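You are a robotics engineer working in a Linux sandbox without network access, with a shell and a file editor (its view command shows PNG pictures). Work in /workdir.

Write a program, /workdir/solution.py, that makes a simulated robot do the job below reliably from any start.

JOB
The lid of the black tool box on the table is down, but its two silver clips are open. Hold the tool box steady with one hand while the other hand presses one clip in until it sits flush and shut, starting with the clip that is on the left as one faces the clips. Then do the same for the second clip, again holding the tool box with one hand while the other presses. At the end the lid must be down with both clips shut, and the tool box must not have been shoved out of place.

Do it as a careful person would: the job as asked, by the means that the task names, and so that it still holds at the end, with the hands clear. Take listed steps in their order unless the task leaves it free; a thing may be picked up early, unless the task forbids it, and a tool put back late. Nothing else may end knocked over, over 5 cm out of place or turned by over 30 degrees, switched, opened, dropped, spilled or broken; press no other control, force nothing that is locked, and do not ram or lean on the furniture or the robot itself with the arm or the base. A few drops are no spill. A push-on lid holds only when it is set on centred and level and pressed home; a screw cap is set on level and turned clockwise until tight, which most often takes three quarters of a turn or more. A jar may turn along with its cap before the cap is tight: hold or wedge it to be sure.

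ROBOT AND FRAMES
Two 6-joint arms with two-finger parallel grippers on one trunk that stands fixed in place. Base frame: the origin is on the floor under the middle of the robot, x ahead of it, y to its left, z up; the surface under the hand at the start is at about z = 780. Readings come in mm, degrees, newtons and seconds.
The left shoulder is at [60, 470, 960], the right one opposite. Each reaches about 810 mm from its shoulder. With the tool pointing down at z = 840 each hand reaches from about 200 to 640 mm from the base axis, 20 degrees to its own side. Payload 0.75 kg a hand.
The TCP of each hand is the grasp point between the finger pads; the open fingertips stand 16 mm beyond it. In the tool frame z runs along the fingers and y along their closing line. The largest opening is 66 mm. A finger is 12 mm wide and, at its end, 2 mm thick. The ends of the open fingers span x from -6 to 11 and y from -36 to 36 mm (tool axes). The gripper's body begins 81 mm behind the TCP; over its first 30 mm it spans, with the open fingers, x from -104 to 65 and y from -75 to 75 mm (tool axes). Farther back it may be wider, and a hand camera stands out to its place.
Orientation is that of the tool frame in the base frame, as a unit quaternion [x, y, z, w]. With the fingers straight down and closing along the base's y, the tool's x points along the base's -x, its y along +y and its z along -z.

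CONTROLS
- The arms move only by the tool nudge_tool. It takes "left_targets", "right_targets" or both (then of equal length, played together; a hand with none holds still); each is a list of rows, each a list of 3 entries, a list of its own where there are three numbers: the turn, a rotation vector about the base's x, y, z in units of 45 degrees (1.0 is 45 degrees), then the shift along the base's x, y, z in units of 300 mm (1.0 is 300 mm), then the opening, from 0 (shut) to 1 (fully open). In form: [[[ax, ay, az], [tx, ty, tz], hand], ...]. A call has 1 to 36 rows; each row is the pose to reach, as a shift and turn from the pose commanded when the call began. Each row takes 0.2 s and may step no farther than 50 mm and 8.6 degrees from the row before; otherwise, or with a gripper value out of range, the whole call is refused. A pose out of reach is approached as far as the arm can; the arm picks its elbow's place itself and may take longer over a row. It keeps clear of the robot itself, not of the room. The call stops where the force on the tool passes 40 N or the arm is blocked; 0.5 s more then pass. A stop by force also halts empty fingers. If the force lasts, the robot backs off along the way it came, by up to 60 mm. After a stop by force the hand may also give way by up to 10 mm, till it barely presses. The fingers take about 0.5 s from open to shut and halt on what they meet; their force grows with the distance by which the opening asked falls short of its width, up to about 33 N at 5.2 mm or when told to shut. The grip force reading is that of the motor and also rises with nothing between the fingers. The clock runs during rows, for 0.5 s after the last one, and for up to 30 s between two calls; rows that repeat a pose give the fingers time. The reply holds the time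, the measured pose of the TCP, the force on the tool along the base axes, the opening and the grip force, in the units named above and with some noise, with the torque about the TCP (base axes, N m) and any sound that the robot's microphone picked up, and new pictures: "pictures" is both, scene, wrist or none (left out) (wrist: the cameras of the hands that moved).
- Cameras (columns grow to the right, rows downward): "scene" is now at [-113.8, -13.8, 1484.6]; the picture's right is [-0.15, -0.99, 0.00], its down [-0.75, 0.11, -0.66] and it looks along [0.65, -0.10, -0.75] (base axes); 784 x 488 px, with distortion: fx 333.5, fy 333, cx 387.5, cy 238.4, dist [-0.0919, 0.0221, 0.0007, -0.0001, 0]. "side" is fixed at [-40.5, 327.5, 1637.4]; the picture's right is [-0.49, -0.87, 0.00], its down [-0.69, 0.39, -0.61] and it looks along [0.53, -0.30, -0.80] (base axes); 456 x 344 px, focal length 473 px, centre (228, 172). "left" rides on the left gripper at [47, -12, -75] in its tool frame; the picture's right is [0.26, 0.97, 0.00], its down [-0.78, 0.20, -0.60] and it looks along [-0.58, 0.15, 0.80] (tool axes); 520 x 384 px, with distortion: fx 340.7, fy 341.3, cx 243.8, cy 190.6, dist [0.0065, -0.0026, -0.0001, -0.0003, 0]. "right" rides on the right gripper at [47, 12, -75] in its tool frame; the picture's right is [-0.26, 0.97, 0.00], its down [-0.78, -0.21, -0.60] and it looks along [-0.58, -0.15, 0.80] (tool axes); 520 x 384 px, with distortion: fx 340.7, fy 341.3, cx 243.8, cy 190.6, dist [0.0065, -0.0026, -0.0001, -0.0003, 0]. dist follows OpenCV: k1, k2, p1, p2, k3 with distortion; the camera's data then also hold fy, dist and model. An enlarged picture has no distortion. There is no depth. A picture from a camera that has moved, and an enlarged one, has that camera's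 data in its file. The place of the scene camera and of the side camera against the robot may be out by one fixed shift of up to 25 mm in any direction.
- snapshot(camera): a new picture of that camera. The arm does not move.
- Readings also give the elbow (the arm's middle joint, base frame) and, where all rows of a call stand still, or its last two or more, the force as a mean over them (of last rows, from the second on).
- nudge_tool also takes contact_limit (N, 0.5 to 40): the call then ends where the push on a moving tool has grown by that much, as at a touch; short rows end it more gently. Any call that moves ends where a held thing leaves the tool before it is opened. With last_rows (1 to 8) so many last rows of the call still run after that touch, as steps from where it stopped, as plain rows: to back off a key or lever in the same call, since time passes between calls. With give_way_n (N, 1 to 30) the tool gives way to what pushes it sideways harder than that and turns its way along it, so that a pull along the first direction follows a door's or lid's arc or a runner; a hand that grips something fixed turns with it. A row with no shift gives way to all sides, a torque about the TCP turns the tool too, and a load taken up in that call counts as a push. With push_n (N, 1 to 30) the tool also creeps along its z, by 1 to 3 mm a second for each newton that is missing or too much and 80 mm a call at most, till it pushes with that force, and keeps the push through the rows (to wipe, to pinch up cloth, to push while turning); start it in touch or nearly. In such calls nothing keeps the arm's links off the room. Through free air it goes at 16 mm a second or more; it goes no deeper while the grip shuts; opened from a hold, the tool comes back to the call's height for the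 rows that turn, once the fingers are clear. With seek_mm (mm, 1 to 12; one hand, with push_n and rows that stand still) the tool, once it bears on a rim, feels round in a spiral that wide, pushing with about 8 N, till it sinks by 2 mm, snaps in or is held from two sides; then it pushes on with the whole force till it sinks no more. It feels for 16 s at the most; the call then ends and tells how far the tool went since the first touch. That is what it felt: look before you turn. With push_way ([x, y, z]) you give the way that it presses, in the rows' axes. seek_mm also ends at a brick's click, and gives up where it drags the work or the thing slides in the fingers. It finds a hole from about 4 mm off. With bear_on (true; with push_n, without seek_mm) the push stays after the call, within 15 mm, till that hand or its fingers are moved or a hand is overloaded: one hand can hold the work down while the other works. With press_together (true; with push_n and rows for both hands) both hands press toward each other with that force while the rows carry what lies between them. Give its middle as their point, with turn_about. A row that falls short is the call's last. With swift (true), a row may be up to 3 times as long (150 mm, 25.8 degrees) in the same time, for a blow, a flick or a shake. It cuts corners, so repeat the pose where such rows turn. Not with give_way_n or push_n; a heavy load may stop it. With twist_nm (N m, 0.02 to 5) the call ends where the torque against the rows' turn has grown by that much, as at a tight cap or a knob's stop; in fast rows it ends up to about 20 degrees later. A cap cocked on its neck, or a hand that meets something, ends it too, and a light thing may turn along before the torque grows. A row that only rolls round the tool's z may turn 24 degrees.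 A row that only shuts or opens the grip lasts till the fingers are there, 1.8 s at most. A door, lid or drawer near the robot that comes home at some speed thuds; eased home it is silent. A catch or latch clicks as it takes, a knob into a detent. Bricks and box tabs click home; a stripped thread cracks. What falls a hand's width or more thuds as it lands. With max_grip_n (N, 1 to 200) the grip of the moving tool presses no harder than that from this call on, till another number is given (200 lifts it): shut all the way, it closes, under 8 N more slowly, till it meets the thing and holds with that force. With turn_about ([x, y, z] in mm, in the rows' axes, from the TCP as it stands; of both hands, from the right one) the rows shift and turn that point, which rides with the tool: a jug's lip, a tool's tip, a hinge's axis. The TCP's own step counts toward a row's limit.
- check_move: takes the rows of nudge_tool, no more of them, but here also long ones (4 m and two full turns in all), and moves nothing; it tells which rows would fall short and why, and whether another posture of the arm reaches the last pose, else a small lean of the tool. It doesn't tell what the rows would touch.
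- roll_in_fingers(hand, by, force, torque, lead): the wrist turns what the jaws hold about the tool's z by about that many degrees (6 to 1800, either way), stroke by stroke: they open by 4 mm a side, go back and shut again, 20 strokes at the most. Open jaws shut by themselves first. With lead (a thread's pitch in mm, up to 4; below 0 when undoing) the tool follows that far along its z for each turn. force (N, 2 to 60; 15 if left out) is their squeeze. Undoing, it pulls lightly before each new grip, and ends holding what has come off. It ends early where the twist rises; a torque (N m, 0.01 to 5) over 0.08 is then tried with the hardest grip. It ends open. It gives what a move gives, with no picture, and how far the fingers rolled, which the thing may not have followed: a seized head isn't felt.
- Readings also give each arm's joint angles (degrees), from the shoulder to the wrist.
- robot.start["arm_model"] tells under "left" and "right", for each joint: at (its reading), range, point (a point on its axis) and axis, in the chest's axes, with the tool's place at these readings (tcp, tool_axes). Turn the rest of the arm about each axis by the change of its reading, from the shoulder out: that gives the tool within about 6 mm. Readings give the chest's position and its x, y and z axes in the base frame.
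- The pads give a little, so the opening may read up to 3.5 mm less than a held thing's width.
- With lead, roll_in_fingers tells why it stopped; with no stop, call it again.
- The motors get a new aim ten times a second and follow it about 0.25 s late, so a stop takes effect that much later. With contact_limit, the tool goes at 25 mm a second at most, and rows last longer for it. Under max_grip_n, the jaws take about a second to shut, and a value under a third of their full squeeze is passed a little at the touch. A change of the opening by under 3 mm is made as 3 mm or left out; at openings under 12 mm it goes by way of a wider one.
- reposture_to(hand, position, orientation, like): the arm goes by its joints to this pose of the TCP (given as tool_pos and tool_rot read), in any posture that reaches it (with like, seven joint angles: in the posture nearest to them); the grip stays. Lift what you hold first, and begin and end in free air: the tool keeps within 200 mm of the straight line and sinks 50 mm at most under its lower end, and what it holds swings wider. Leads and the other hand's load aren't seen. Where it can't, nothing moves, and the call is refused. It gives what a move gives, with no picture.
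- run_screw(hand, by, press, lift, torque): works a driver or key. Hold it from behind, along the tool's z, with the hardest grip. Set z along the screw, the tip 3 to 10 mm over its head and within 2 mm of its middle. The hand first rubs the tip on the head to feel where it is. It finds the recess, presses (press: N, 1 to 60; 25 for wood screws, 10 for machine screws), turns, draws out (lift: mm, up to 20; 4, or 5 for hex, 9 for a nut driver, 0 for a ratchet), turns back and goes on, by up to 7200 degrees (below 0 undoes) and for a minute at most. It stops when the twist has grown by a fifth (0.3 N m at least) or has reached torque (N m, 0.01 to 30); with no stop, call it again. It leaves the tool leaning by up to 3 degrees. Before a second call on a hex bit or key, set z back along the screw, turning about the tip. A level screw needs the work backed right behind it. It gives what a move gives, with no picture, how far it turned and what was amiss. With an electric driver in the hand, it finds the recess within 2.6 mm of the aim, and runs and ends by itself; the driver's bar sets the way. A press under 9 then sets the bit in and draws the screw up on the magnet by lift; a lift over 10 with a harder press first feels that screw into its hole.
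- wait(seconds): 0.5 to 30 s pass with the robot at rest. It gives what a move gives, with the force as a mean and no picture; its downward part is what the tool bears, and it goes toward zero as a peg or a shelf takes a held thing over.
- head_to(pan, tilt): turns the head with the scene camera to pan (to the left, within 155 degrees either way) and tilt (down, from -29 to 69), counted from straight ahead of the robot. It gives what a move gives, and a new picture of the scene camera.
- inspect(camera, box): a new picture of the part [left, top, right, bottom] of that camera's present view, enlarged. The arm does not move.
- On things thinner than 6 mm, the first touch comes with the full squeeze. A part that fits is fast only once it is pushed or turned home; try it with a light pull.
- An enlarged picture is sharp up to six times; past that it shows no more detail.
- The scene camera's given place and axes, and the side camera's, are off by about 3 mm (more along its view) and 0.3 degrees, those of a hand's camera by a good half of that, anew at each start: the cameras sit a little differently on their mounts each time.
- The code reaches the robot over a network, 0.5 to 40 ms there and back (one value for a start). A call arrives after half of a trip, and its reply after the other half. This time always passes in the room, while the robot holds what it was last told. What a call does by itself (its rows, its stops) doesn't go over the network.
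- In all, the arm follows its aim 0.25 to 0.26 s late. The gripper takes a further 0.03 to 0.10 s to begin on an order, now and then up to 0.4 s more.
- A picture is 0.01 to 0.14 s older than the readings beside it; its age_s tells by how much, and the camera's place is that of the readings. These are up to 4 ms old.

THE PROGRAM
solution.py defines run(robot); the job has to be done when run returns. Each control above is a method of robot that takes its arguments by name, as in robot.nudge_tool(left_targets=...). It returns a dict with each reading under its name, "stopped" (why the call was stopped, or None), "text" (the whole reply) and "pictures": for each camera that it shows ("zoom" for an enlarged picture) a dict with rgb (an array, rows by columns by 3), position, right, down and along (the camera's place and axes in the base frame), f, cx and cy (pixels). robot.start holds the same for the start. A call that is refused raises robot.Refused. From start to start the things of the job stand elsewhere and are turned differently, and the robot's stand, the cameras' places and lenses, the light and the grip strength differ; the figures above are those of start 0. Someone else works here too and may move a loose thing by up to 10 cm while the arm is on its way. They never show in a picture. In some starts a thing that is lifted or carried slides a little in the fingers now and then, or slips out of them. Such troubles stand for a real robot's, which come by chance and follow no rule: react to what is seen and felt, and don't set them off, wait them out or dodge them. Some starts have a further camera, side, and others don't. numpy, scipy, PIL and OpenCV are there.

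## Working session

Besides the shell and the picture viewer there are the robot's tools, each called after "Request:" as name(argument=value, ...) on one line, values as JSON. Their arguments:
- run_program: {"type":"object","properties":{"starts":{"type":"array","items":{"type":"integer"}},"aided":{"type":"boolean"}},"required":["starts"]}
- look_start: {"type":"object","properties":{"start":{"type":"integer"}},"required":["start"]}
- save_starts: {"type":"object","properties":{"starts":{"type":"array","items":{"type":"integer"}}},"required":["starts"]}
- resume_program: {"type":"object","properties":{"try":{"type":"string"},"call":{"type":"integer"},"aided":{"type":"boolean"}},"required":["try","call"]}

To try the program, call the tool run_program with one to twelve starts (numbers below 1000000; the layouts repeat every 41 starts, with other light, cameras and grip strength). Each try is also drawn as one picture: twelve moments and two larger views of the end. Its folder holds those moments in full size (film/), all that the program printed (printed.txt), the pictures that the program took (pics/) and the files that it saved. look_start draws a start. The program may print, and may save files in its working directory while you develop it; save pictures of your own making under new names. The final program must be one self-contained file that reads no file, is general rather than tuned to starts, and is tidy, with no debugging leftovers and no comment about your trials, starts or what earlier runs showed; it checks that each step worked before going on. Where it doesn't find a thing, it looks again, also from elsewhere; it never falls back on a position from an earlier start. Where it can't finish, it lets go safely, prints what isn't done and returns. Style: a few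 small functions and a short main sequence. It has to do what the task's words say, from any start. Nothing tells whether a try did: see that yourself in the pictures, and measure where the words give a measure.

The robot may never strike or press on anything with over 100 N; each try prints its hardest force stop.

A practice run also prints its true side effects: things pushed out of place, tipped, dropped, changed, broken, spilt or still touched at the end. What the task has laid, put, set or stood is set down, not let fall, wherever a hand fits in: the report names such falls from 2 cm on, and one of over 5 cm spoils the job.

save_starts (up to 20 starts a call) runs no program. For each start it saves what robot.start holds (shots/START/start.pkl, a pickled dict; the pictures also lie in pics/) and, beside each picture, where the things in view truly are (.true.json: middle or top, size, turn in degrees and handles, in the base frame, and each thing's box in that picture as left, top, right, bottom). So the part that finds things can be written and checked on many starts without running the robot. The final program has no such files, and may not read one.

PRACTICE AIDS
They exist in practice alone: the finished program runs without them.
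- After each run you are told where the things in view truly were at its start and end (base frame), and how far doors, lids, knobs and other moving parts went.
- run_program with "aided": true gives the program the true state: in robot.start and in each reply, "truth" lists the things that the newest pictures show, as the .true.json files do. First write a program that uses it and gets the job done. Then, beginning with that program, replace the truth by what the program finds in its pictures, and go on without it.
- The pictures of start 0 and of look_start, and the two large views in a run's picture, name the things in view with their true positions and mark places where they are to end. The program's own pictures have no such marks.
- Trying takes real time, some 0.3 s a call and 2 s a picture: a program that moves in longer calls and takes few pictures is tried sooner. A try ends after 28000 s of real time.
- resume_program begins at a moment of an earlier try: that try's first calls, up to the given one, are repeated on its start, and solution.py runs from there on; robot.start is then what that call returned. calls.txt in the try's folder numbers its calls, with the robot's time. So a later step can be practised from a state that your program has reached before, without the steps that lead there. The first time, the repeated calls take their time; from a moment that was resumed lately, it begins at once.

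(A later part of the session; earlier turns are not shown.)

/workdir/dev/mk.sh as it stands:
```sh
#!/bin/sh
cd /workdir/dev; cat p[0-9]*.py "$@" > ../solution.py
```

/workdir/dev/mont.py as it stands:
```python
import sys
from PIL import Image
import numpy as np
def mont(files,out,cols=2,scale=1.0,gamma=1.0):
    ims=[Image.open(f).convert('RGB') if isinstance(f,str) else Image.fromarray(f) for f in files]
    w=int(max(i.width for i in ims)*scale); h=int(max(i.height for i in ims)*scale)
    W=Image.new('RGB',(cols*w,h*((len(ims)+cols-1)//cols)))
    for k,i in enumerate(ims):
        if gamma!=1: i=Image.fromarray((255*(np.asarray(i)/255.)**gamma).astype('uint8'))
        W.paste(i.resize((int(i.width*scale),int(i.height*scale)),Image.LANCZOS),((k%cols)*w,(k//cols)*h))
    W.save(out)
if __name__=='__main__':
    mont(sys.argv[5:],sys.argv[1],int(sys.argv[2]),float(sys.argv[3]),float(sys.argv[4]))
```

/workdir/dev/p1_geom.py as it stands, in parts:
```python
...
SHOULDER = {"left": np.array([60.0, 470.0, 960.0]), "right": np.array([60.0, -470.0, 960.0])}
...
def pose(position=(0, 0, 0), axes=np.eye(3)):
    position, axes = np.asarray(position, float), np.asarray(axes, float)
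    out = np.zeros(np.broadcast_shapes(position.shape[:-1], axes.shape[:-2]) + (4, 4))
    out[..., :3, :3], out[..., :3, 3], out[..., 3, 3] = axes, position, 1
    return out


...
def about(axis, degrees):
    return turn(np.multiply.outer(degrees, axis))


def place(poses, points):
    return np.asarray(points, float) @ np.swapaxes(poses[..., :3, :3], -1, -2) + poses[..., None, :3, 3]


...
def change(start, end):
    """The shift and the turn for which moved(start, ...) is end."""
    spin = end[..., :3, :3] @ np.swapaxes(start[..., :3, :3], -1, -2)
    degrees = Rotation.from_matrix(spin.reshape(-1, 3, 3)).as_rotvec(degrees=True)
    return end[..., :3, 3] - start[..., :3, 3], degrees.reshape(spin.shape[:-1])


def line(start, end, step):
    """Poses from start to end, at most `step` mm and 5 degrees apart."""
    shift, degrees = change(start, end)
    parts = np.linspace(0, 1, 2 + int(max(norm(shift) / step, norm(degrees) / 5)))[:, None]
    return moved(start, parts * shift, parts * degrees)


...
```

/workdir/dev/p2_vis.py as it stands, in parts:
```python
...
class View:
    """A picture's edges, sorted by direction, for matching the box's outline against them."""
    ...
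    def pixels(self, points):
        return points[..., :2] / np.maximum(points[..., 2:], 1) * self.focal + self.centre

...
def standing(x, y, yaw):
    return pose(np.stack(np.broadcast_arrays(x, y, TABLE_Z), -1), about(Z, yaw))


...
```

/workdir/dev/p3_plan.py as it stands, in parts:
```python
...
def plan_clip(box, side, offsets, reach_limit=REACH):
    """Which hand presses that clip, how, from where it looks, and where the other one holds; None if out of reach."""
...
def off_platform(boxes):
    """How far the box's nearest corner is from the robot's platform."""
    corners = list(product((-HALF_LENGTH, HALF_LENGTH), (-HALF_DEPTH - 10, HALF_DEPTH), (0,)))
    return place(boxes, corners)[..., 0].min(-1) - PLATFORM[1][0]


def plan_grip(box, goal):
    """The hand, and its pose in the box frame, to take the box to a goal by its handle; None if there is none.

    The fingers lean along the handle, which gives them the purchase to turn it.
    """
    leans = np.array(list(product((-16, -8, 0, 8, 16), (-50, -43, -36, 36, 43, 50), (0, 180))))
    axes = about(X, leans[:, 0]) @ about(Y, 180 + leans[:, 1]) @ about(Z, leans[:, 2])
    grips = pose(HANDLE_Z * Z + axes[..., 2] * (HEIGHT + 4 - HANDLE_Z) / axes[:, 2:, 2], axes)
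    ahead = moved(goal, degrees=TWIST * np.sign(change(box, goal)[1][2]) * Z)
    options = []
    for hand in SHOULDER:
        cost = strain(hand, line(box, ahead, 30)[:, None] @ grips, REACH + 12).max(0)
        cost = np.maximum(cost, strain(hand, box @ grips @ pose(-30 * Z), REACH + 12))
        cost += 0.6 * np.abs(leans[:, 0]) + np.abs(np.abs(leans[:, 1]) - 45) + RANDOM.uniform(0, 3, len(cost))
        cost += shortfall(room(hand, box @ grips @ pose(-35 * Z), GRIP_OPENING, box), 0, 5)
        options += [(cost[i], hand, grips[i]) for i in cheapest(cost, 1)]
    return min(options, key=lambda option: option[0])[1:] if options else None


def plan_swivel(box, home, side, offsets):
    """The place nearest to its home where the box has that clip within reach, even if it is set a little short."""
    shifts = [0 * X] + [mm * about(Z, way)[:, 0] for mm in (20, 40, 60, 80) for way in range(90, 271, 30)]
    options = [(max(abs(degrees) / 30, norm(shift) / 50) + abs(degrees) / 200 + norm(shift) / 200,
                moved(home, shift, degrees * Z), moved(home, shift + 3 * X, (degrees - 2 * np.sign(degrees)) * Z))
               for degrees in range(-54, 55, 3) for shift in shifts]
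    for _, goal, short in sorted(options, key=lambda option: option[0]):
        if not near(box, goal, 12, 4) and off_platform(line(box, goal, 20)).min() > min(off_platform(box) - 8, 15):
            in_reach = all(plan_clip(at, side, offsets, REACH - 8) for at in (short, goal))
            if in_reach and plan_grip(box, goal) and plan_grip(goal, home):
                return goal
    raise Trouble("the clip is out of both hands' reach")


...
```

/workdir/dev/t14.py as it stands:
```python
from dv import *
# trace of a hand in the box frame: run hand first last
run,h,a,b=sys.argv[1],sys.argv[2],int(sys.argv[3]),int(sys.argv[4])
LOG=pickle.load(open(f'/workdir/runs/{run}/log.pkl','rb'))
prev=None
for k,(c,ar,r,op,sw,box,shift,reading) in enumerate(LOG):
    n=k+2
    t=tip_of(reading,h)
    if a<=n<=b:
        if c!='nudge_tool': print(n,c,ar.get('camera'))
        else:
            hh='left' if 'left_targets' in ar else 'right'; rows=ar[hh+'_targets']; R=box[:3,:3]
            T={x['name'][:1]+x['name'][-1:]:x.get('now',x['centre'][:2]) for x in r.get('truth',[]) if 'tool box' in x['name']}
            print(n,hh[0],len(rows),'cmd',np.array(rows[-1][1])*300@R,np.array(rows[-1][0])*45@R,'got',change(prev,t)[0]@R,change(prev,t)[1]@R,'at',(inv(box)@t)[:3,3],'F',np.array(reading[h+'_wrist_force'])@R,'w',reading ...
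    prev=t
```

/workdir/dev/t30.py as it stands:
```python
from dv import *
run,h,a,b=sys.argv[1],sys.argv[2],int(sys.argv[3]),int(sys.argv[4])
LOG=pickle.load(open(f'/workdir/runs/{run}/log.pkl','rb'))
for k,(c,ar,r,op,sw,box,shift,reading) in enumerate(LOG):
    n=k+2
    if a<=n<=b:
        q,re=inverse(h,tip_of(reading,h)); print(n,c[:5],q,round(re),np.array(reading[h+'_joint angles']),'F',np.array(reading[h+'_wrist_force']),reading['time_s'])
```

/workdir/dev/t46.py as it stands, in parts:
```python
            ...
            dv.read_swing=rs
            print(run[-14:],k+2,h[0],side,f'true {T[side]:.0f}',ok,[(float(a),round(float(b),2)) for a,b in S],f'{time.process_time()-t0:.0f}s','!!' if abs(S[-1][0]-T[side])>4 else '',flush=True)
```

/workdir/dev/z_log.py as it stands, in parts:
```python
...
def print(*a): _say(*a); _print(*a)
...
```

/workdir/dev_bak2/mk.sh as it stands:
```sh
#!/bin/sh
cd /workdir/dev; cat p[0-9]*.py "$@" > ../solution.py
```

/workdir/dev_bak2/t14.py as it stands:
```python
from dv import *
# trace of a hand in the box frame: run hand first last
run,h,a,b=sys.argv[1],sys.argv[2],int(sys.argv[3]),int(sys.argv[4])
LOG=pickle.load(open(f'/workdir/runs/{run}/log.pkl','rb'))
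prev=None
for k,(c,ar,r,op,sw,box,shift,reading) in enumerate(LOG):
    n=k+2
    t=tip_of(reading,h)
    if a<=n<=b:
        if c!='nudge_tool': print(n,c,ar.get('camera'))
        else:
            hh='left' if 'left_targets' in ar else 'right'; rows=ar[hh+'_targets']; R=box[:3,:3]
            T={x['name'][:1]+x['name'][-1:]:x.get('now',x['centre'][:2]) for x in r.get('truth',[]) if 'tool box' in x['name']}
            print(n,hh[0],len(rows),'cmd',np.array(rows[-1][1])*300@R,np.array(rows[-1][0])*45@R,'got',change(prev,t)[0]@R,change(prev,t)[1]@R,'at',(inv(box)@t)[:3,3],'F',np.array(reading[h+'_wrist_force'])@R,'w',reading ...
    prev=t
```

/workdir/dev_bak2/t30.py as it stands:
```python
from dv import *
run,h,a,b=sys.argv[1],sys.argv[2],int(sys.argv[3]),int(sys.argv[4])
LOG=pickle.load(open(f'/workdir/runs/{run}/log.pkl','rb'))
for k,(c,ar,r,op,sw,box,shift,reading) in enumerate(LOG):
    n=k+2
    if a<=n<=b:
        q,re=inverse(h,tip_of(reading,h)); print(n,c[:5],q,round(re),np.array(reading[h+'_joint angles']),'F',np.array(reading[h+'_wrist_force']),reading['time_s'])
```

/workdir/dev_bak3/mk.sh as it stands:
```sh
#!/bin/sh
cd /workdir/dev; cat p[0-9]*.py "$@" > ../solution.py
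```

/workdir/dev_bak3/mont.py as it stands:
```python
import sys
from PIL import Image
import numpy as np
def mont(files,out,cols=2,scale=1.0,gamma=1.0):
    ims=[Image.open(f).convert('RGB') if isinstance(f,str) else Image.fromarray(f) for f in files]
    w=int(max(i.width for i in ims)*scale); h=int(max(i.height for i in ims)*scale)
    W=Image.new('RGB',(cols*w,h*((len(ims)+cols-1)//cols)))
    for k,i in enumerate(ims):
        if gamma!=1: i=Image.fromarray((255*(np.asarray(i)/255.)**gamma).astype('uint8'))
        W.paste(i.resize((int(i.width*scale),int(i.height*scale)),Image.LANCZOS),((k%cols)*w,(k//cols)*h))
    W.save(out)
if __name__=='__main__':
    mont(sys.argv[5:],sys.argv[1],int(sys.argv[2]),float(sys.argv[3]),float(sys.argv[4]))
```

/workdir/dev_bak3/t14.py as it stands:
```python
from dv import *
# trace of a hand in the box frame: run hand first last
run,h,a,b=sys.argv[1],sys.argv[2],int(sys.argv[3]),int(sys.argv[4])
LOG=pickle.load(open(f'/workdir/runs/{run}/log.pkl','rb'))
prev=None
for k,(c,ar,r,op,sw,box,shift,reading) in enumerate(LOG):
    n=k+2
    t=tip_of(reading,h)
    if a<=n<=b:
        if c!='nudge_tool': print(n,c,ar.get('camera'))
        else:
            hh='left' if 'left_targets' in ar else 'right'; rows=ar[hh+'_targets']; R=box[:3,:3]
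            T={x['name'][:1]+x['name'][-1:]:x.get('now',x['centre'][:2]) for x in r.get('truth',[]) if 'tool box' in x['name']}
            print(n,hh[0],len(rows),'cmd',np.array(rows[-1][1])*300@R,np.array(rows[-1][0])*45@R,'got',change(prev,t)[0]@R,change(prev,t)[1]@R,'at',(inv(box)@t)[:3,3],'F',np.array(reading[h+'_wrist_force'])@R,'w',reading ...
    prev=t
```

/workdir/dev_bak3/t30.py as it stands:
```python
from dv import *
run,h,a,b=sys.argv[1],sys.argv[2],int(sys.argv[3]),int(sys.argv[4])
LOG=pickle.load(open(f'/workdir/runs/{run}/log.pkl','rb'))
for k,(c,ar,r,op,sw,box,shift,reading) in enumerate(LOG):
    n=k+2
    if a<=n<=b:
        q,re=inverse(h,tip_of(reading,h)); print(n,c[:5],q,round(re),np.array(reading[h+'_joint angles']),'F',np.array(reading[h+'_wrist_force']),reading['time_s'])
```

Request:
run_program(starts=[40,33,229,214], aided=true)

```text
start 40: the program ran to its end; ended at 331 s after 169 calls; force stops 1, the hardest at 40 N; side effects: none; picture: runs/032_start40/film.png
truly, at the start (base frame, mm): tool box middle [391.0, -11.0, 842.0], turned 43.0 degrees; left tool box hook middle [374.0, -186.0, 870.0], turned to 90.0 degrees (shut 0.0, open 90.0); right tool box hook middle [566.0, -4.0, 870.0], turned to 90.0 degrees (shut 0.0, open 90.0); tool box lid middle [394.0, -15.0, 946.0], turned to -0.0 degrees (shut 0.0, open 105.0)
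truly, at the end (base frame, mm): tool box middle [391.0, -23.0, 842.0], turned 43.0 degrees; left tool box hook middle [382.0, -188.0, 900.0], turned to 0.5 degrees (shut 0.0, open 90.0); right tool box hook middle [556.0, -28.0, 900.0], turned to 0.2 degrees (shut 0.0, open 90.0)
truly, parts that move: left tool box hook turns from 0 (shut) to 90 (open) degrees: 90 at the start, -0 to 90 on the way, 0.5 at the end; right tool box hook turns from 0 (shut) to 90 (open) degrees: 90 at the start, -0 to 90 on the way, 0.2 at the end; tool box lid turns from 0 (shut) to 105 (open) degrees: -0 at the start, -0 to -0 on the way, -0 at the end; swing handle turns from 0 (shut) to 50 (open) degrees: 38 at the start, 38 to 38 on the way, 38 at the end
  STOP 82 stopped in row 1 (right hand): the force on the tool passed its limit at 40 N (the readings are from after the stop); th
shutting the right clip: the right hand was held up (stopped in row 1 (right hand): the force on the tool passed its limit at 40 N (the readings are from after the stop); the commanded pose is now the measured one)
Both clips are shut and the box is in its place.

start 33: the program ran to its end; ended at 389 s after 244 calls; force stops 0; side effects: none; picture: runs/032_start33/film.png
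truly, at the start (base frame, mm): tool box middle [509.0, -173.0, 842.0], turned 127.0 degrees; left tool box hook middle [680.0, -210.0, 870.0], turned to 90.0 degrees (shut 0.0, open 90.0); right tool box hook middle [522.0, 1.0, 870.0], turned to 90.0 degrees (shut 0.0, open 90.0); tool box lid middle [513.0, -170.0, 946.0], turned to -0.0 degrees (shut 0.0, open 105.0)
truly, at the end (base frame, mm): tool box middle [512.0, -177.0, 842.0], turned 129.0 degrees; left tool box hook middle [676.0, -197.0, 900.0], turned to 0.6 degrees (shut 0.0, open 90.0); right tool box hook middle [527.0, -12.0, 900.0], turned to 0.3 degrees (shut 0.0, open 90.0); tool box lid middle [516.0, -173.0, 946.0], turned to -0.0 degrees (shut 0.0, open 105.0)
truly, parts that move: left tool box hook turns from 0 (shut) to 90 (open) degrees: 90 at the start, -0 to 90 on the way, 0.6 at the end; right tool box hook turns from 0 (shut) to 90 (open) degrees: 90 at the start, -0 to 90 on the way, 0.3 at the end; tool box lid turns from 0 (shut) to 105 (open) degrees: -0 at the start, -0 to -0 on the way, -0 at the end
Both clips are shut and the box is in its place.

start 229: the program ran to its end; ended at 234 s after 113 calls; force stops 0; side effects: none; picture: runs/032_start229/film.png
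truly, at the start (base frame, mm): tool box middle [484.0, 4.0, 842.0], turned 1.0 degrees; left tool box hook middle [354.0, -113.0, 870.0], turned to 90.0 degrees (shut 0.0, open 90.0); right tool box hook middle [618.0, -109.0, 870.0], turned to 90.0 degrees (shut 0.0, open 90.0); tool box lid middle [484.0, -1.0, 946.0], turned to -0.0 degrees (shut 0.0, open 105.0)
truly, at the end (base frame, mm): tool box middle [485.0, 3.0, 842.0], turned 1.0 degrees; left tool box hook middle [370.0, -115.0, 900.0], turned to 0.4 degrees (shut 0.0, open 90.0); right tool box hook middle [606.0, -110.0, 900.0], turned to 0.1 degrees (shut 0.0, open 90.0)
truly, parts that move: left tool box hook turns from 0 (shut) to 90 (open) degrees: 90 at the start, -0 to 90 on the way, 0.4 at the end; right tool box hook turns from 0 (shut) to 90 (open) degrees: 90 at the start, -0 to 90 on the way, 0.1 at the end; tool box lid turns from 0 (shut) to 105 (open) degrees: -0 at the start, -0 to -0 on the way, -0 at the end
Both clips are shut and the box is in its place.

start 214: the program ran to its end; ended at 479 s after 277 calls; force stops 0; side effects: none; picture: runs/032_start214/film.png
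truly, at the start (base frame, mm): tool box middle [493.0, -121.0, 842.0], turned 114.0 degrees; left tool box hook middle [651.0, -195.0, 870.0], turned to 90.0 degrees (shut 0.0, open 90.0); right tool box hook middle [545.0, 46.0, 870.0], turned to 90.0 degrees (shut 0.0, open 90.0); tool box lid middle [498.0, -118.0, 946.0], turned to -0.0 degrees (shut 0.0, open 105.0)
truly, at the end (base frame, mm): tool box middle [488.0, -121.0, 842.0], turned 113.0 degrees; left tool box hook middle [641.0, -184.0, 900.0], turned to 0.8 degrees (shut 0.0, open 90.0); right tool box hook middle [546.0, 34.0, 900.0], turned to 0.2 degrees (shut 0.0, open 90.0)
truly, parts that move: left tool box hook turns from 0 (shut) to 90 (open) degrees: 90 at the start, -0 to 90 on the way, 0.8 at the end; right tool box hook turns from 0 (shut) to 90 (open) degrees: 90 at the start, -0 to 90 on the way, 0.2 at the end; tool box lid turns from 0 (shut) to 105 (open) degrees: -0 at the start, -0 to -0 on the way, -0 at the end
Both clips are shut and the box is in its place.
```

```bash
cd /workdir/dev; grep -v -E "^(read_s|fit_by)" ../runs/032_start40/full.txt | cut -c1-150 | tail -28; python3 t14.py 032_start40 right 64 92; python3 t30.py 032_start40 right 72 84; python3 t14.py 032_start40 right 146 170
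```

```text
hold_b left [-0. 52.] [ 5.6 -5.1  1. ]
locate #29 [391.7 -16.8  43.2] 0.62 [(391.0, -12.0, 43.0), 90.0, 90.0, -0.0]
sweep #46 True [0.8 0.8 0.2]
press right c39 z[ 1.5  9.4 -3.1] x[-0.5 -3.  -9.5] r452
locate #62 [392.3 -17.9  43.3] 0.64 [(391.0, -12.0, 43.0), 0.1, 90.0, -0.0]
locate #63 [394.7 -16.2  43.2] 0.63 [(391.0, -12.0, 43.0), 0.1, 90.0, -0.0]
plan_s [391.8 -76.7  37.5] [  0. -60.  -6.]
locate #66 [394.1 -16.5  43.1] 0.62 [(391.0, -12.0, 43.0), 0.1, 90.0, -0.0]
take_h right [ 6.8  0.  -7.3] [-2.2  4.8  2. ] 9.9
locate #73 [392.5 -17.2  43.3] 0.61 [(391.0, -12.0, 43.0), 0.1, 90.0, -0.0]
locate #79 [395.7 -65.   35.2] 0.62 [(395.0, -60.0, 35.0), 0.2, 90.0, -0.0]
  STOP 82 stopped in row 1 (right hand): the force on the tool passed its limit at 40 N (the readings are from after the stop); th
shutting the right clip: the right hand was held up (stopped in row 1 (right hand): the force on the tool passed its limit at 40 N (the readings are f
locate #88 [397.6 -80.2  32.5] 0.61 [(397.0, -74.0, 33.0), 0.2, 90.0, -0.0]
locate #92 [396.2 -80.   32.7] 0.61 [(397.0, -74.0, 33.0), 0.2, 90.0, -0.0]
locate #97 [396.6 -79.9  32.5] 0.60 [(397.0, -74.0, 33.0), 0.2, 90.0, -0.0]
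hold_b left [50. 52.] [ 5.7 -5.9 -0.4]
locate #101 [396.5 -80.   32.5] 0.60 [(397.0, -74.0, 33.0), 0.2, 90.0, -0.0]
sweep #123 True [-0.1 -2.   0.7]
press right c101 z[ 5.   6.3 -5.9] x[-4.9  7.7  4. ] r555
locate #140 [397.6 -80.4  32.6] 0.61 [(397.0, -74.0, 33.0), 0.5, 0.1, -0.0]
locate #141 [397.7 -80.4  32.6] 0.61 [(397.0, -74.0, 33.0), 0.5, 0.1, -0.0]
locate #145 [397.6 -80.1  32.5] 0.61 [(397.0, -74.0, 33.0), 0.5, 0.1, -0.0]
take_h right [ 5.9  0.  -8.1] [0.8 5.8 1.1] 9.9
locate #153 [396.4 -79.8  32.5] 0.60 [(397.0, -74.0, 33.0), 0.5, 0.1, -0.0]
locate #160 [396.9 -31.5  41.2] 0.64 [(395.0, -26.0, 42.0), 0.5, 0.2, -0.0]
locate #169 [392.4 -28.6  42.4] 0.65 [(391.0, -23.0, 43.0), 0.5, 0.2, -0.0]
Both clips are shut and the box is in its place.
64 r 24 cmd [329.8 106.3  38.4] [-15.7 -55.8  28.3] got [344.8 106.7  46.8] [-15.4 -55.8  28.1] at [-52.2 -91.9 420.2] F [-0.6 -1.5  5. ] w 65.7  [0.1, 90.0]
65 r 9 cmd [  -2.3   89.4 -178.3] [-6.1 22.1 10.8] got [  -7.5   89.9 -184.5] [-6.1 22.2 11. ] at [-59.8  -2.  235.7] F [-0.6  0.1  4.9] w 65.7  [0.1, 90.0]
66 snapshot scene
67 snapshot right
68 r 3 cmd [0. 0. 0.] [0. 0. 0.] got [-0.3  0.8 -2. ] [-0.   0.3 -0. ] at [-59.4  -1.5 233.6] F [-1.9  0.6  4. ] w 33.4  [0.1, 90.0]
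69 r 5 cmd [ 43.2   6.6 -24.9] [-2.1 -9.8 -2.6] got [ 44.9   4.9 -23.5] [-2.4 -9.2 -2.8] at [-14.5   3.4 210.1] F [-4.4 -2.4  4.6] w 33.4  [0.1, 90.0]
70 r 4 cmd [ 28.3  -1.6 -14.3] [ 0.4 -1.4 -0.1] got [ 24.9   0.3 -19.3] [-0.  -0.9  0.1] at [ 10.4   3.6 190.8] F [-14.3  -3.3   0.7] w 33.4  [0.1, 90.0]
71 r 6 cmd [0. 0. 0.] [0. 0. 0.] got [ 5.   0.6 -4.8] [ 0.3 -1.2 -0. ] at [ 15.5   4.3 186. ] F [-0.2  0.3  9.3] w 33.4 P3 [0.1, 90.0]
72 r 3 cmd [0. 0. 0.] [0. 0. 0.] got [ 0.2  0.7 -0.1] [-0.2 -0.1  0.4] at [ 15.7   5.  186. ] F [0.2 1.2 7.9] w 9.9  [0.1, 90.0]
73 snapshot scene
74 r 3 cmd [ 0.7 -1.1  0. ] [ -0.   -0.  -10.3] got [-0.6 -1.5  0.5] [-1.2 -0.5 -8.2] at [ 16.7   2.8 186.5] F [-12.7  -5.8   4.4] w 12.2 P3 [0.1, 90.0]
75 r 7 cmd [-31.  -32.9   0.1] [ 1.3  0.4 -2.1] got [-24.  -29.6  -0.1] [ 2.1 -0.3 -2.5] at [ -7.3 -26.8 186.4] F [23.3  9.8  8.6] w 10.3 P3 [0.1, 90.0]
76 r 2 cmd [-7.  -3.4  0.1] [-0.8  0.7  0.4] got [-5.3 -6.7 -0.3] [-0.   0.1 -0.7] at [-12.6 -33.5 186. ] F [27.2  4.6  7.9] w 10.3 P3 [0.1, 90.0]
77 r 1 cmd [-1.8  3.2  0.1] [-0.8  0.6  1.1] got [-0.5 -0.3  0.2] [-0.3  0.3  0.2] at [-13.  -33.8 186.2] F [28.4  3.2  5.8] w 10.3 P3 [0.2, 90.0]
78 r 1 cmd [-1.4  3.5  0. ] [-0.5  0.3  0.9] got [-0.5 -1.3 -0.2] [-0.2  0.1  0. ] at [-13.6 -35.1 186. ] F [25.8 -1.6  4.9] w 10.3 P3 [0.2, 90.0]
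79 snapshot scene
80 r 2 cmd [-0.9  0.9  0. ] [-0.3  0.1  9.9] got [-0.8  0.3 -0.1] [ 0.2 -0.   8.2] at [ 15.6   4.5 185.9] F [27.6  7.8 10.7] w 10.6 P3 [0.2, 90.0]
81 r 2 cmd [-10.   -7.1   0. ] [-0.5  0.1  1.6] got [ -7.1 -11.1   0.1] [-0.   0.   0.7] at [  8.5  -6.6 186. ] F [38.3  7.   8.3] w 12.2 P3 [0.2, 90.0]
82 r 1 cmd [-2.9  4.1  0. ] [-0.5  0.1  1. ] got [-0.6 -1.   0.3] [ 0.7 -0.1 -0.6] at [  7.9  -7.7 186.3] F [ 0.2  0.5 -0.4] w 11.8 P3 [0.2, 90.0]
83 r 3 cmd [0. 0. 0.] [0. 0. 0.] got [ 0.1  0.1 -0. ] [-0.8 -0.   0.6] at [  8.   -7.6 186.3] F [0.9 0.6 1.8] w 41.8  [0.2, 90.0]
84 r 5 cmd [ 0.2  0.  57.5] [ 1.2 -1.3 -0.6] got [ 1.8  0.8 41.5] [ 0.7  0.4 -0.4] at [  9.8  -6.8 227.8] F [ 1.9  0.8 -9.5] w 41.8  [0.2, 90.0]
85 r 24 cmd [-161.1 -134.2  294.8] [  5.9 -13.1 -18.5] got [-150.6 -133.8  316. ] [  5.9 -15.2 -18.4] at [-140.8 -140.6  543.9] F [ 9.9  3.3 11.4] w 41.8  [0.2, 90.0]
86 r 14 cmd [-169.5  -68.8 -154.6] [ 18.1  58.7 -17.2] got [-190.   -68.4 -153.4] [ 18.   56.8 -17.1] at [-330.7 -209.   390.5] F [0.2 0.7 3.7] w 41.8  [0.2, 90.0]
87 r 3 cmd [-13.9   3.7  -9.9] [-0.7 -0.9  0.1] got [-12.    1.4 -13.4] [ 0.   0.8 -0.1] at [-342.7 -207.6  377.1] F [ 8.4 -1.9 10.7] w 41.8  [0.2, 90.0]
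88 snapshot scene
89 l 24 cmd [ -56.9 -318.8   -0.6] [ -6.5 -52.5 -80.8] got [-0.7 -0.3 -0.5] [-0.1  0.1 -0.1] at [-326.5 -210.2  376.6] F [ 6.  -1.2  4.2] w 41.8  [0.2, 90.0]
90 l 10 cmd [ -38.2 -142.1 -163.2] [  9.3  -4.9 -10.1] got [-0.1 -0.   0. ] [0. 0. 0.] at [-326.7 -210.2  376.6] F [ 5.7 -0.9  3.5] w 41.8  [0.2, 90.0]
91 l 4 cmd [-1.   2.7 45.1] [-4.5 -0.2 -0.1] got [0. 0. 0.] [0. 0. 0.] at [-326.7 -210.2  376.6] F [ 5.3 -1.   3.2] w 41.8  [0.2, 90.0]
92 snapshot scene
72 nudge [ 57.7  29.5  81.8 -24.3  26.5  31.8] 458 [ 57.8  18.2   0.   93.1 -24.6  26.5  32.1] F [-0.7  1.   7.9] 156.6
73 snaps [ 57.7  29.5  81.8 -24.3  26.5  31.8] 458 [ 57.8  18.2   0.   93.1 -24.6  26.5  32.1] F [-0.7  1.   7.9] 156.6
74 nudge [ 60.7  30.7  80.1 -37.9  32.5  50.5] 464 [ 60.8  19.5   0.   91.3 -37.8  32.6  50.5] F [ -5.3 -12.9   4.4] 158.3
75 nudge [ 57.9  25.4  88.2 -38.6  29.   53.3] 435 [ 57.9  14.2   0.   99.3 -38.3  29.1  53. ] F [10.2 23.1  8.6] 160.2
76 nudge [ 57.4  24.4  89.6 -39.2  28.9  54. ] 430 [ 57.4  13.2   0.  100.7 -38.9  29.1  53.7] F [16.7 22.   7.9] 161.2
77 nudge [ 57.4  24.4  89.5 -38.7  29.1  53.2] 430 [ 57.4  13.1   0.  100.7 -38.6  29.1  53.1] F [18.5 21.8  5.8] 161.9
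78 nudge [ 57.3  24.3  89.6 -38.8  29.2  53. ] 430 [ 57.3  13.    0.  100.7 -38.4  29.4  52.7] F [19.9 16.5  4.9] 162.6
79 snaps [ 57.3  24.3  89.6 -38.8  29.2  53. ] 430 [ 57.3  13.    0.  100.7 -38.4  29.4  52.7] F [19.9 16.5  4.9] 162.6
80 nudge [ 54.3  22.9  91.7 -26.1  22.9  34.1] 422 [ 54.3  11.6   0.  102.9 -26.1  22.9  34. ] F [18.  22.3 10.7] 164.2
81 nudge [ 52.8  21.1  94.2 -23.4  21.4  30.1] 412 [ 52.8   9.8   0.  105.5 -23.3  21.4  30. ] F [27.3 27.8  8.3] 165.1
82 nudge [ 52.6  20.8  94.6 -23.3  21.2  30.9] 411 [ 52.7   9.6   0.  105.8 -23.3  21.2  30.8] F [-0.1  0.5 -0.4] 166.0
83 nudge [ 52.7  20.9  94.5 -23.6  21.3  30.2] 411 [ 52.7   9.6   0.  105.8 -23.4  21.2  29.9] F [0.4 1.  1.8] 167.3
84 nudge [ 52.6  18.4  89.1 -16.9  28.8  23.7] 432 [ 52.6   7.2   0.  100.3 -16.8  28.9  23.6] F [ 1.1  1.8 -9.5] 168.8
146 snapshot right
147 r 3 cmd [0. 0. 0.] [0. 0. 0.] got [ 0.3 -0.3  2.2] [ 0.2 -0.2 -0.1] at [-51.3   3.1 242.2] F [ 0.9  0.3 -7.4] w 33.8  [0.5, 0.1]
148 r 6 cmd [ 40.9   2.8 -47. ] [-2.4 -0.7 -0.4] got [ 36.2   0.9 -34.8] [-1.9 -2.1  0.2] at [-15.1   4.  207.4] F [-11.6  -4.1   0.1] w 33.8  [0.5, 0.1]
149 r 1 cmd [3.9 0.9 6.3] [ 0.4 -0.5 -0.6] got [6.  1.1 7.2] [ 0.6 -1.  -0.8] at [ -9.    5.1 214.6] F [-12.6  -6.1  -3.7] w 33.8  [0.5, 0.1]
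150 r 3 cmd [ 19.1  -0.6 -23.8] [-0.3  0.5  0.2] got [ 18.4  -1.2 -24.4] [-0.5  0.9  0.1] at [  9.4   4.  190.2] F [-13.4  -4.8   0. ] w 33.8  [0.5, 0.1]
151 r 6 cmd [0. 0. 0.] [0. 0. 0.] got [ 4.8  1.9 -5.2] [ 0.6 -1.1  0.2] at [ 14.2   5.9 185. ] F [ 4.3  1.7 11. ] w 33.4 P3 [0.5, 0.1]
152 r 3 cmd [0. 0. 0.] [0. 0. 0.] got [ 0.5 -1.4  0.1] [-0.1 -0.1 -0.3] at [ 14.6   4.4 185.1] F [-0.5  0.8 11. ] w 9.9  [0.5, 0.1]
153 snapshot scene
154 r 3 cmd [-0.9  1.2  0. ] [ 0.   0.  12.7] got [-1.2  1.7 -0.4] [ 1.3  0.7 10.2] at [ 14.3   5.3 184.7] F [ 3.2  2.7 11.2] w 12.5 P3 [0.5, 0.1]
155 r 1 cmd [-0.1  1.4 -0.1] [-1.2 -0.9  2.5] got [-0.2  0.3 -0.1] [-0.5 -0.5  1.4] at [ 14.1   5.6 184.6] F [ 3.   0.7 12.4] w 13.3 P3 [0.5, 0.1]
156 r 7 cmd [23.7 38.4 -0. ] [-0.7 -0.4  1.1] got [25.4 29.2  0.6] [-1.9 -1.8  2.3] at [ 39.4  34.7 185.2] F [-18.8 -13.1   6.7] w 11.8 P3 [0.5, 0.1]
157 r 2 cmd [-1.3  9.2  0.2] [ 1.2  1.4 -1.2] got [ 2.2  4.3 -0.2] [ 0.9  0.8 -1.3] at [ 41.6  39.1 185. ] F [-11.3 -13.4   6.6] w 10.6 P3 [0.5, 0.1]
158 r 1 cmd [-3.6  4.8  0.1] [0.3 0.6 0.1] got [-0.1  0.  -0. ] [ 0.1  0.1 -0.3] at [ 41.5  39.1 185. ] F [ -7.8 -15.7   5.2] w 10.3 P3 [0.5, 0.1]
159 r 1 cmd [-3.5  4.8  0.1] [0.2 0.5 0.4] got [-2.6  8.  -0. ] [0.2 0.2 1.1] at [ 38.9  47.1 185. ] F [-2.9 -9.4  6.7] w 10.3 P3 [0.5, 0.2]
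160 snapshot scene
161 r 4 cmd [  6.8 -20.    0. ] [0. 0. 0.] got [-0.6  4.7 -0.3] [1.1 0.4 1.8] at [ 12.8   9.3 184.7] F [-13.5   0.    7. ] w 10.6 P3 [0.5, 0.2]
162 r 2 cmd [ 0.9 -0.2 -0. ] [-1.1 -0.1 -6.5] got [ 0.  -0.5  0.2] [-1.6 -0.  -5.3] at [ 12.8   8.8 184.9] F [-16.3  -2.6   7.3] w 9.9 P3 [0.5, 0.2]
163 r 3 cmd [0. 0. 0.] [0. 0. 0.] got [ 0.  -0.8  0.4] [-0.2  0.1 -0.2] at [ 12.8   8.  185.3] F [1.6 1.4 2.1] w 41.8  [0.5, 0.2]
164 r 5 cmd [-2.6  0.  65. ] [ 0.7 -2.1  0.2] got [-2.1 -4.2 23.3] [-0.8  2.1 -0.3] at [ 10.7   3.8 208.5] F [ 1.8  1.  -9.3] w 41.8  [0.5, 0.2]
165 r 2 cmd [ 1.6  4.7 21. ] [ 1.  -2.2  0.5] got [ 3.5  4.1 21.2] [ 1.3 -2.2  0.4] at [ 14.2   7.9 229.7] F [ 4.   0.3 -6.3] w 41.8  [0.5, 0.2]
166 r 24 cmd [-232.1 -190.4  201.1] [  1.4  -6.6 -20. ] got [-225.1 -192.2  221.8] [  1.5  -8.  -19.6] at [-210.9 -184.3  451.5] F [ 3.1 -0.2 -6.8] w 41.8  [0.5, 0.2]
167 r 11 cmd [-148.   -17.5  -64.2] [ 21.4  41.6 -20.7] got [-165.2  -15.7  -55.2] [ 20.1  39.1 -21. ] at [-376.1 -199.9  396.3] F [0.  1.1 3.3] w 41.8  [0.5, 0.2]
168 r 3 cmd [-11.1   7.2 -15.7] [-0.2 -0.9  0.3] got [ -9.1   5.9 -20.8] [ 1.   1.  -0.1] at [-385.2 -194.   375.5] F [ 7.4 -4.3 10.2] w 41.8  [0.5, 0.2]
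169 snapshot scene
```

```bash
cd /workdir/dev; python3 - <<'E'
from dv import *
LOG=pickle.load(open('../runs/032_start40/log.pkl','rb'))
T={}; last=None
for k,(c,a,r,op,sw,box,shift,reading) in enumerate(LOG):
    for t in r.get('truth',[]): T[t['name']]=t
    if c=='snapshot' and a['camera']=='scene' and 'tool box' in T:
        t=T['tool box']; B=standing(*t['centre'][:2],t['yaw'])@pose(3.4*Y)
        m=place(B,list(product((-188,188),(-92.5,92.5),(0,))))[:,0].min()-12
        if last!=round(m): print(k+2,t['centre'],t['yaw'],'nearest x',round(m,1),'model',None if box is None else round(off_platform(box),1))
        last=round(m); pic=r['pictures']['scene']; sh=shift
        if k+2 in(79,88):
            v=View({**pic,'position':pic['position']+sh})
            im=(255*(v.rgb/255.)**.6).astype('uint8')
            for x,col in((150,(0,255,0)),(170,(255,255,0)),(190,(255,0,0))):
                for y in range(-400,401,40):
                    q=v.pixels(place(inv(v.camera),[(x,y,836)]))[0]; cv2.circle(im,tuple(np.round(q).astype(int)),1,col,-1)
            Im=cv2.resize(im[150:420,200:620],None,fx=2.5,fy=2.5)
mont([Im],'../pics/m.png',1)
E
```

```text
7 [391.0, -11.0, 842.0] 43.0 nearest x 176.1 model None
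79 [395.0, -60.0, 842.0] 35.0 nearest x 174.0 model -14.7
88 [397.0, -74.0, 842.0] 33.0 nearest x 175.1 model -17.9
160 [395.0, -26.0, 842.0] 42.0 nearest x 179.1 model -18.4
169 [391.0, -23.0, 842.0] 43.0 nearest x 176.1 model -12.4
```

View /workdir/pics/m.png

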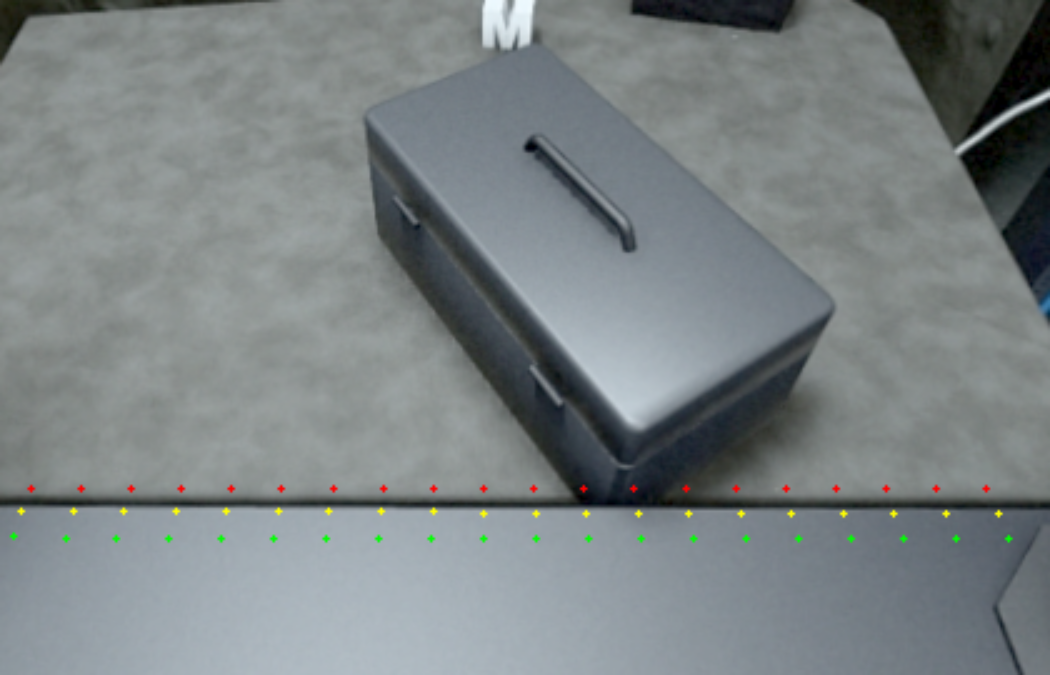

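```bash
cd /workdir/dev; cp p3_plan.py /tmp/p3_old.txt; python3 - <<'E'
s=open('p3_plan.py').read()
def sub(a,b):
    global s
    assert s.count(a)==1,a
    s=s.replace(a,b)
sub('''def plan_grip(box, goal):''','''def slides_freely(box, goal):
    """Whether the box keeps off the platform on its way to a goal; one that stands at it has to move away."""
    gaps = off_platform(line(box, goal, 20))
    wanted = np.clip(gaps[0] - 8, -3, 15)
    return gaps[-1] > wanted and gaps.min() > min(gaps[0] - 2, wanted)


def plan_grip(box, goal):''')
sub("""    shifts = [0 * X] + [mm * about(Z, way)[:, 0] for mm in (20, 40, 60, 80) for way in range(90, 271, 30)]
""","""    ways = about(Z, np.r_[68, 90:271:30, 292])[..., 0]
    shifts = [0 * X] + [mm * way for mm in (20, 40, 60, 80) for way in ways]
""")
sub("off_platform(line(box, goal, 20)).min() > min(off_platform(box) - 8, 15):","slides_freely(box, goal):")
open('p3_plan.py','w').write(s)
E
cat > t47.py <<'E'
from dv import *
O={h:0*X for h in SHOULDER}
for name,x,y,yaw,sg in [(40,391,-11,43,1),(23,428,-54,144,-1),(21,435,-105,-160,1),(11,389,10,69,1),(36,434,-65,126,-1),(33,509,-173,127,-1)][int(sys.argv[1])::2]:
    for dx in(-8,0,8):
        B=standing(x+dx,y,yaw)@pose(3.4*Y); t0=time.process_time()
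        if plan_clip(B,sg,O): print(name,dx,'in reach'); continue
        try: g=plan_swivel(B,B,sg,O); print(name,dx,np.r_[change(B,g)[0][:2],change(B,g)[1][2]],off_platform(line(B,g,20)),f'{time.process_time()-t0:.0f}s',flush=True)
        except Trouble as e: print(name,dx,e)
E
export OMP_NUM_THREADS=1; (python3 t47.py 0 > /tmp/a.txt 2>&1 & python3 t47.py 1 > /tmp/b.txt 2>&1; wait); cat /tmp/a.txt /tmp/b.txt
```

```text
40 -8 [ 22.5  55.6 -33. ] [-26.9 -27.8 -27.3 -25.3 -21.7 -16.6 -10.   -2. ] 5s
40 0 [ 22.5  55.6 -24. ] [-18.9 -18.6 -16.8 -13.5  -8.5  -2. ] 2s
40 8 [ 15.   37.1 -21. ] [-10.9 -11.7 -11.3  -9.7  -6.9  -2.9] 1s
21 -8 in reach
21 0 in reach
21 8 in reach
36 -8 [15.  37.1 39. ] [31.2 25.2 20.8 18.  16.7 17.1 19.1 22.7 28. ] 3s
36 0 [ 0. 40. 36.] [39.2 31.9 25.9 21.3 18.  16.1 15.6 16.5 18.7] 3s
36 8 [-10.   17.3  39. ] [47.2 38.1 30.6 24.6 20.2 17.5 16.4 16.9 19. ] 3s
23 -8 [ 7.5 18.5 18. ] [ 4.8  4.7  6.1  8.9 13. ] 2s
23 0 [ 0. 20. 18.] [12.8 10.9 10.4 11.2 13.5] 1s
23 8 [ 0. 20. 21.] [20.8 19.  18.3 18.9 20.8 23.8] 1s
11 -8 [-34.6  20.   27. ] [18.6 25.1 32.5 40.8 49.9 49.3 28.4] 2s
11 0 [-34.6  20.   30. ] [26.6 34.5 43.5 53.7 64.8 48.8 26.7] 2s
11 8 [-34.6  20.   30. ] [34.6 42.5 51.5 61.7 72.8 56.8 34.7] 2s
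33 -8 [-69.3  40.   48. ] [104.5  90.1  77.3  66.   56.2  48.1  41.5  36.4  33.   31.1  30.7] 7s
33 0 [-40.   69.3  51. ] [112.5 101.7  92.3  84.3  77.7  72.6  69.   66.9  66.2  67.   69.2  72.8] 8s
33 8 [-69.3  40.   51. ] [120.5 107.   94.9  84.3  75.1  67.3  61.   56.2  52.9  51.   50.6  51.5] 8s
```

```bash
cd /workdir/dev; python3 - <<'E'
s=open('p3_plan.py').read()
def sub(a,b):
    global s
    assert s.count(a)==1,a
    s=s.replace(a,b)
sub("""    return gaps[-1] > wanted and gaps.min() > min(gaps[0] - 2, wanted)
""","""    return (gaps >= np.linspace(min(gaps[0], wanted), wanted, len(gaps))).all()
""")
sub("np.r_[68, 90:271:30, 292]","np.r_[45, 68, 90:271:30, 292, 315]")
open('p3_plan.py','w').write(s)
E
export OMP_NUM_THREADS=1; (python3 t47.py 0 > /tmp/a.txt 2>&1 & python3 t47.py 1 > /tmp/b.txt 2>&1; wait); cat /tmp/a.txt /tmp/b.txt
```

```text
40 -8 [ 42.4 -42.4 -15. ] [-26.9 -19.7 -11.6  -2.6   7.5] 2s
40 0 [ 42.4 -42.4 -18. ] [-18.9 -12.3  -4.3   5.   15.7] 2s
40 8 [ 28.3 -28.3 -18. ] [-10.9  -7.8  -3.4   2.4   9.5] 1s
21 -8 in reach
21 0 in reach
21 8 in reach
36 -8 [15.  37.1 39. ] [31.2 25.2 20.8 18.  16.7 17.1 19.1 22.7 28. ] 5s
36 0 [ 0. 40. 36.] [39.2 31.9 25.9 21.3 18.  16.1 15.6 16.5 18.7] 4s
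36 8 [-10.   17.3  39. ] [47.2 38.1 30.6 24.6 20.2 17.5 16.4 16.9 19. ] 4s
23 -8 [ 7.5 18.5 18. ] [ 4.8  4.7  6.1  8.9 13. ] 2s
23 0 [ 0. 20. 18.] [12.8 10.9 10.4 11.2 13.5] 1s
23 8 [ 0. 20. 21.] [20.8 19.  18.3 18.9 20.8 23.8] 1s
11 -8 [-34.6  20.   27. ] [18.6 25.1 32.5 40.8 49.9 49.3 28.4] 3s
11 0 [-20.   34.6  30. ] [26.6 36.9 48.4 61.  74.5 61.  41.3] 2s
11 8 [-40.   0.  30.] [34.6 41.6 49.8 59.  69.2 52.3 29.3] 3s
33 -8 [-69.3  40.   48. ] [104.5  90.1  77.3  66.   56.2  48.1  41.5  36.4  33.   31.1  30.7] 9s
33 0 [-40.   69.3  51. ] [112.5 101.7  92.3  84.3  77.7  72.6  69.   66.9  66.2  67.   69.2  72.8] 10s
33 8 [-69.3  40.   51. ] [120.5 107.   94.9  84.3  75.1  67.3  61.   56.2  52.9  51.   50.6  51.5] 9s
```

```bash
cd /workdir/dev; ./mk.sh z_log.py
```

```text
(no output)
```

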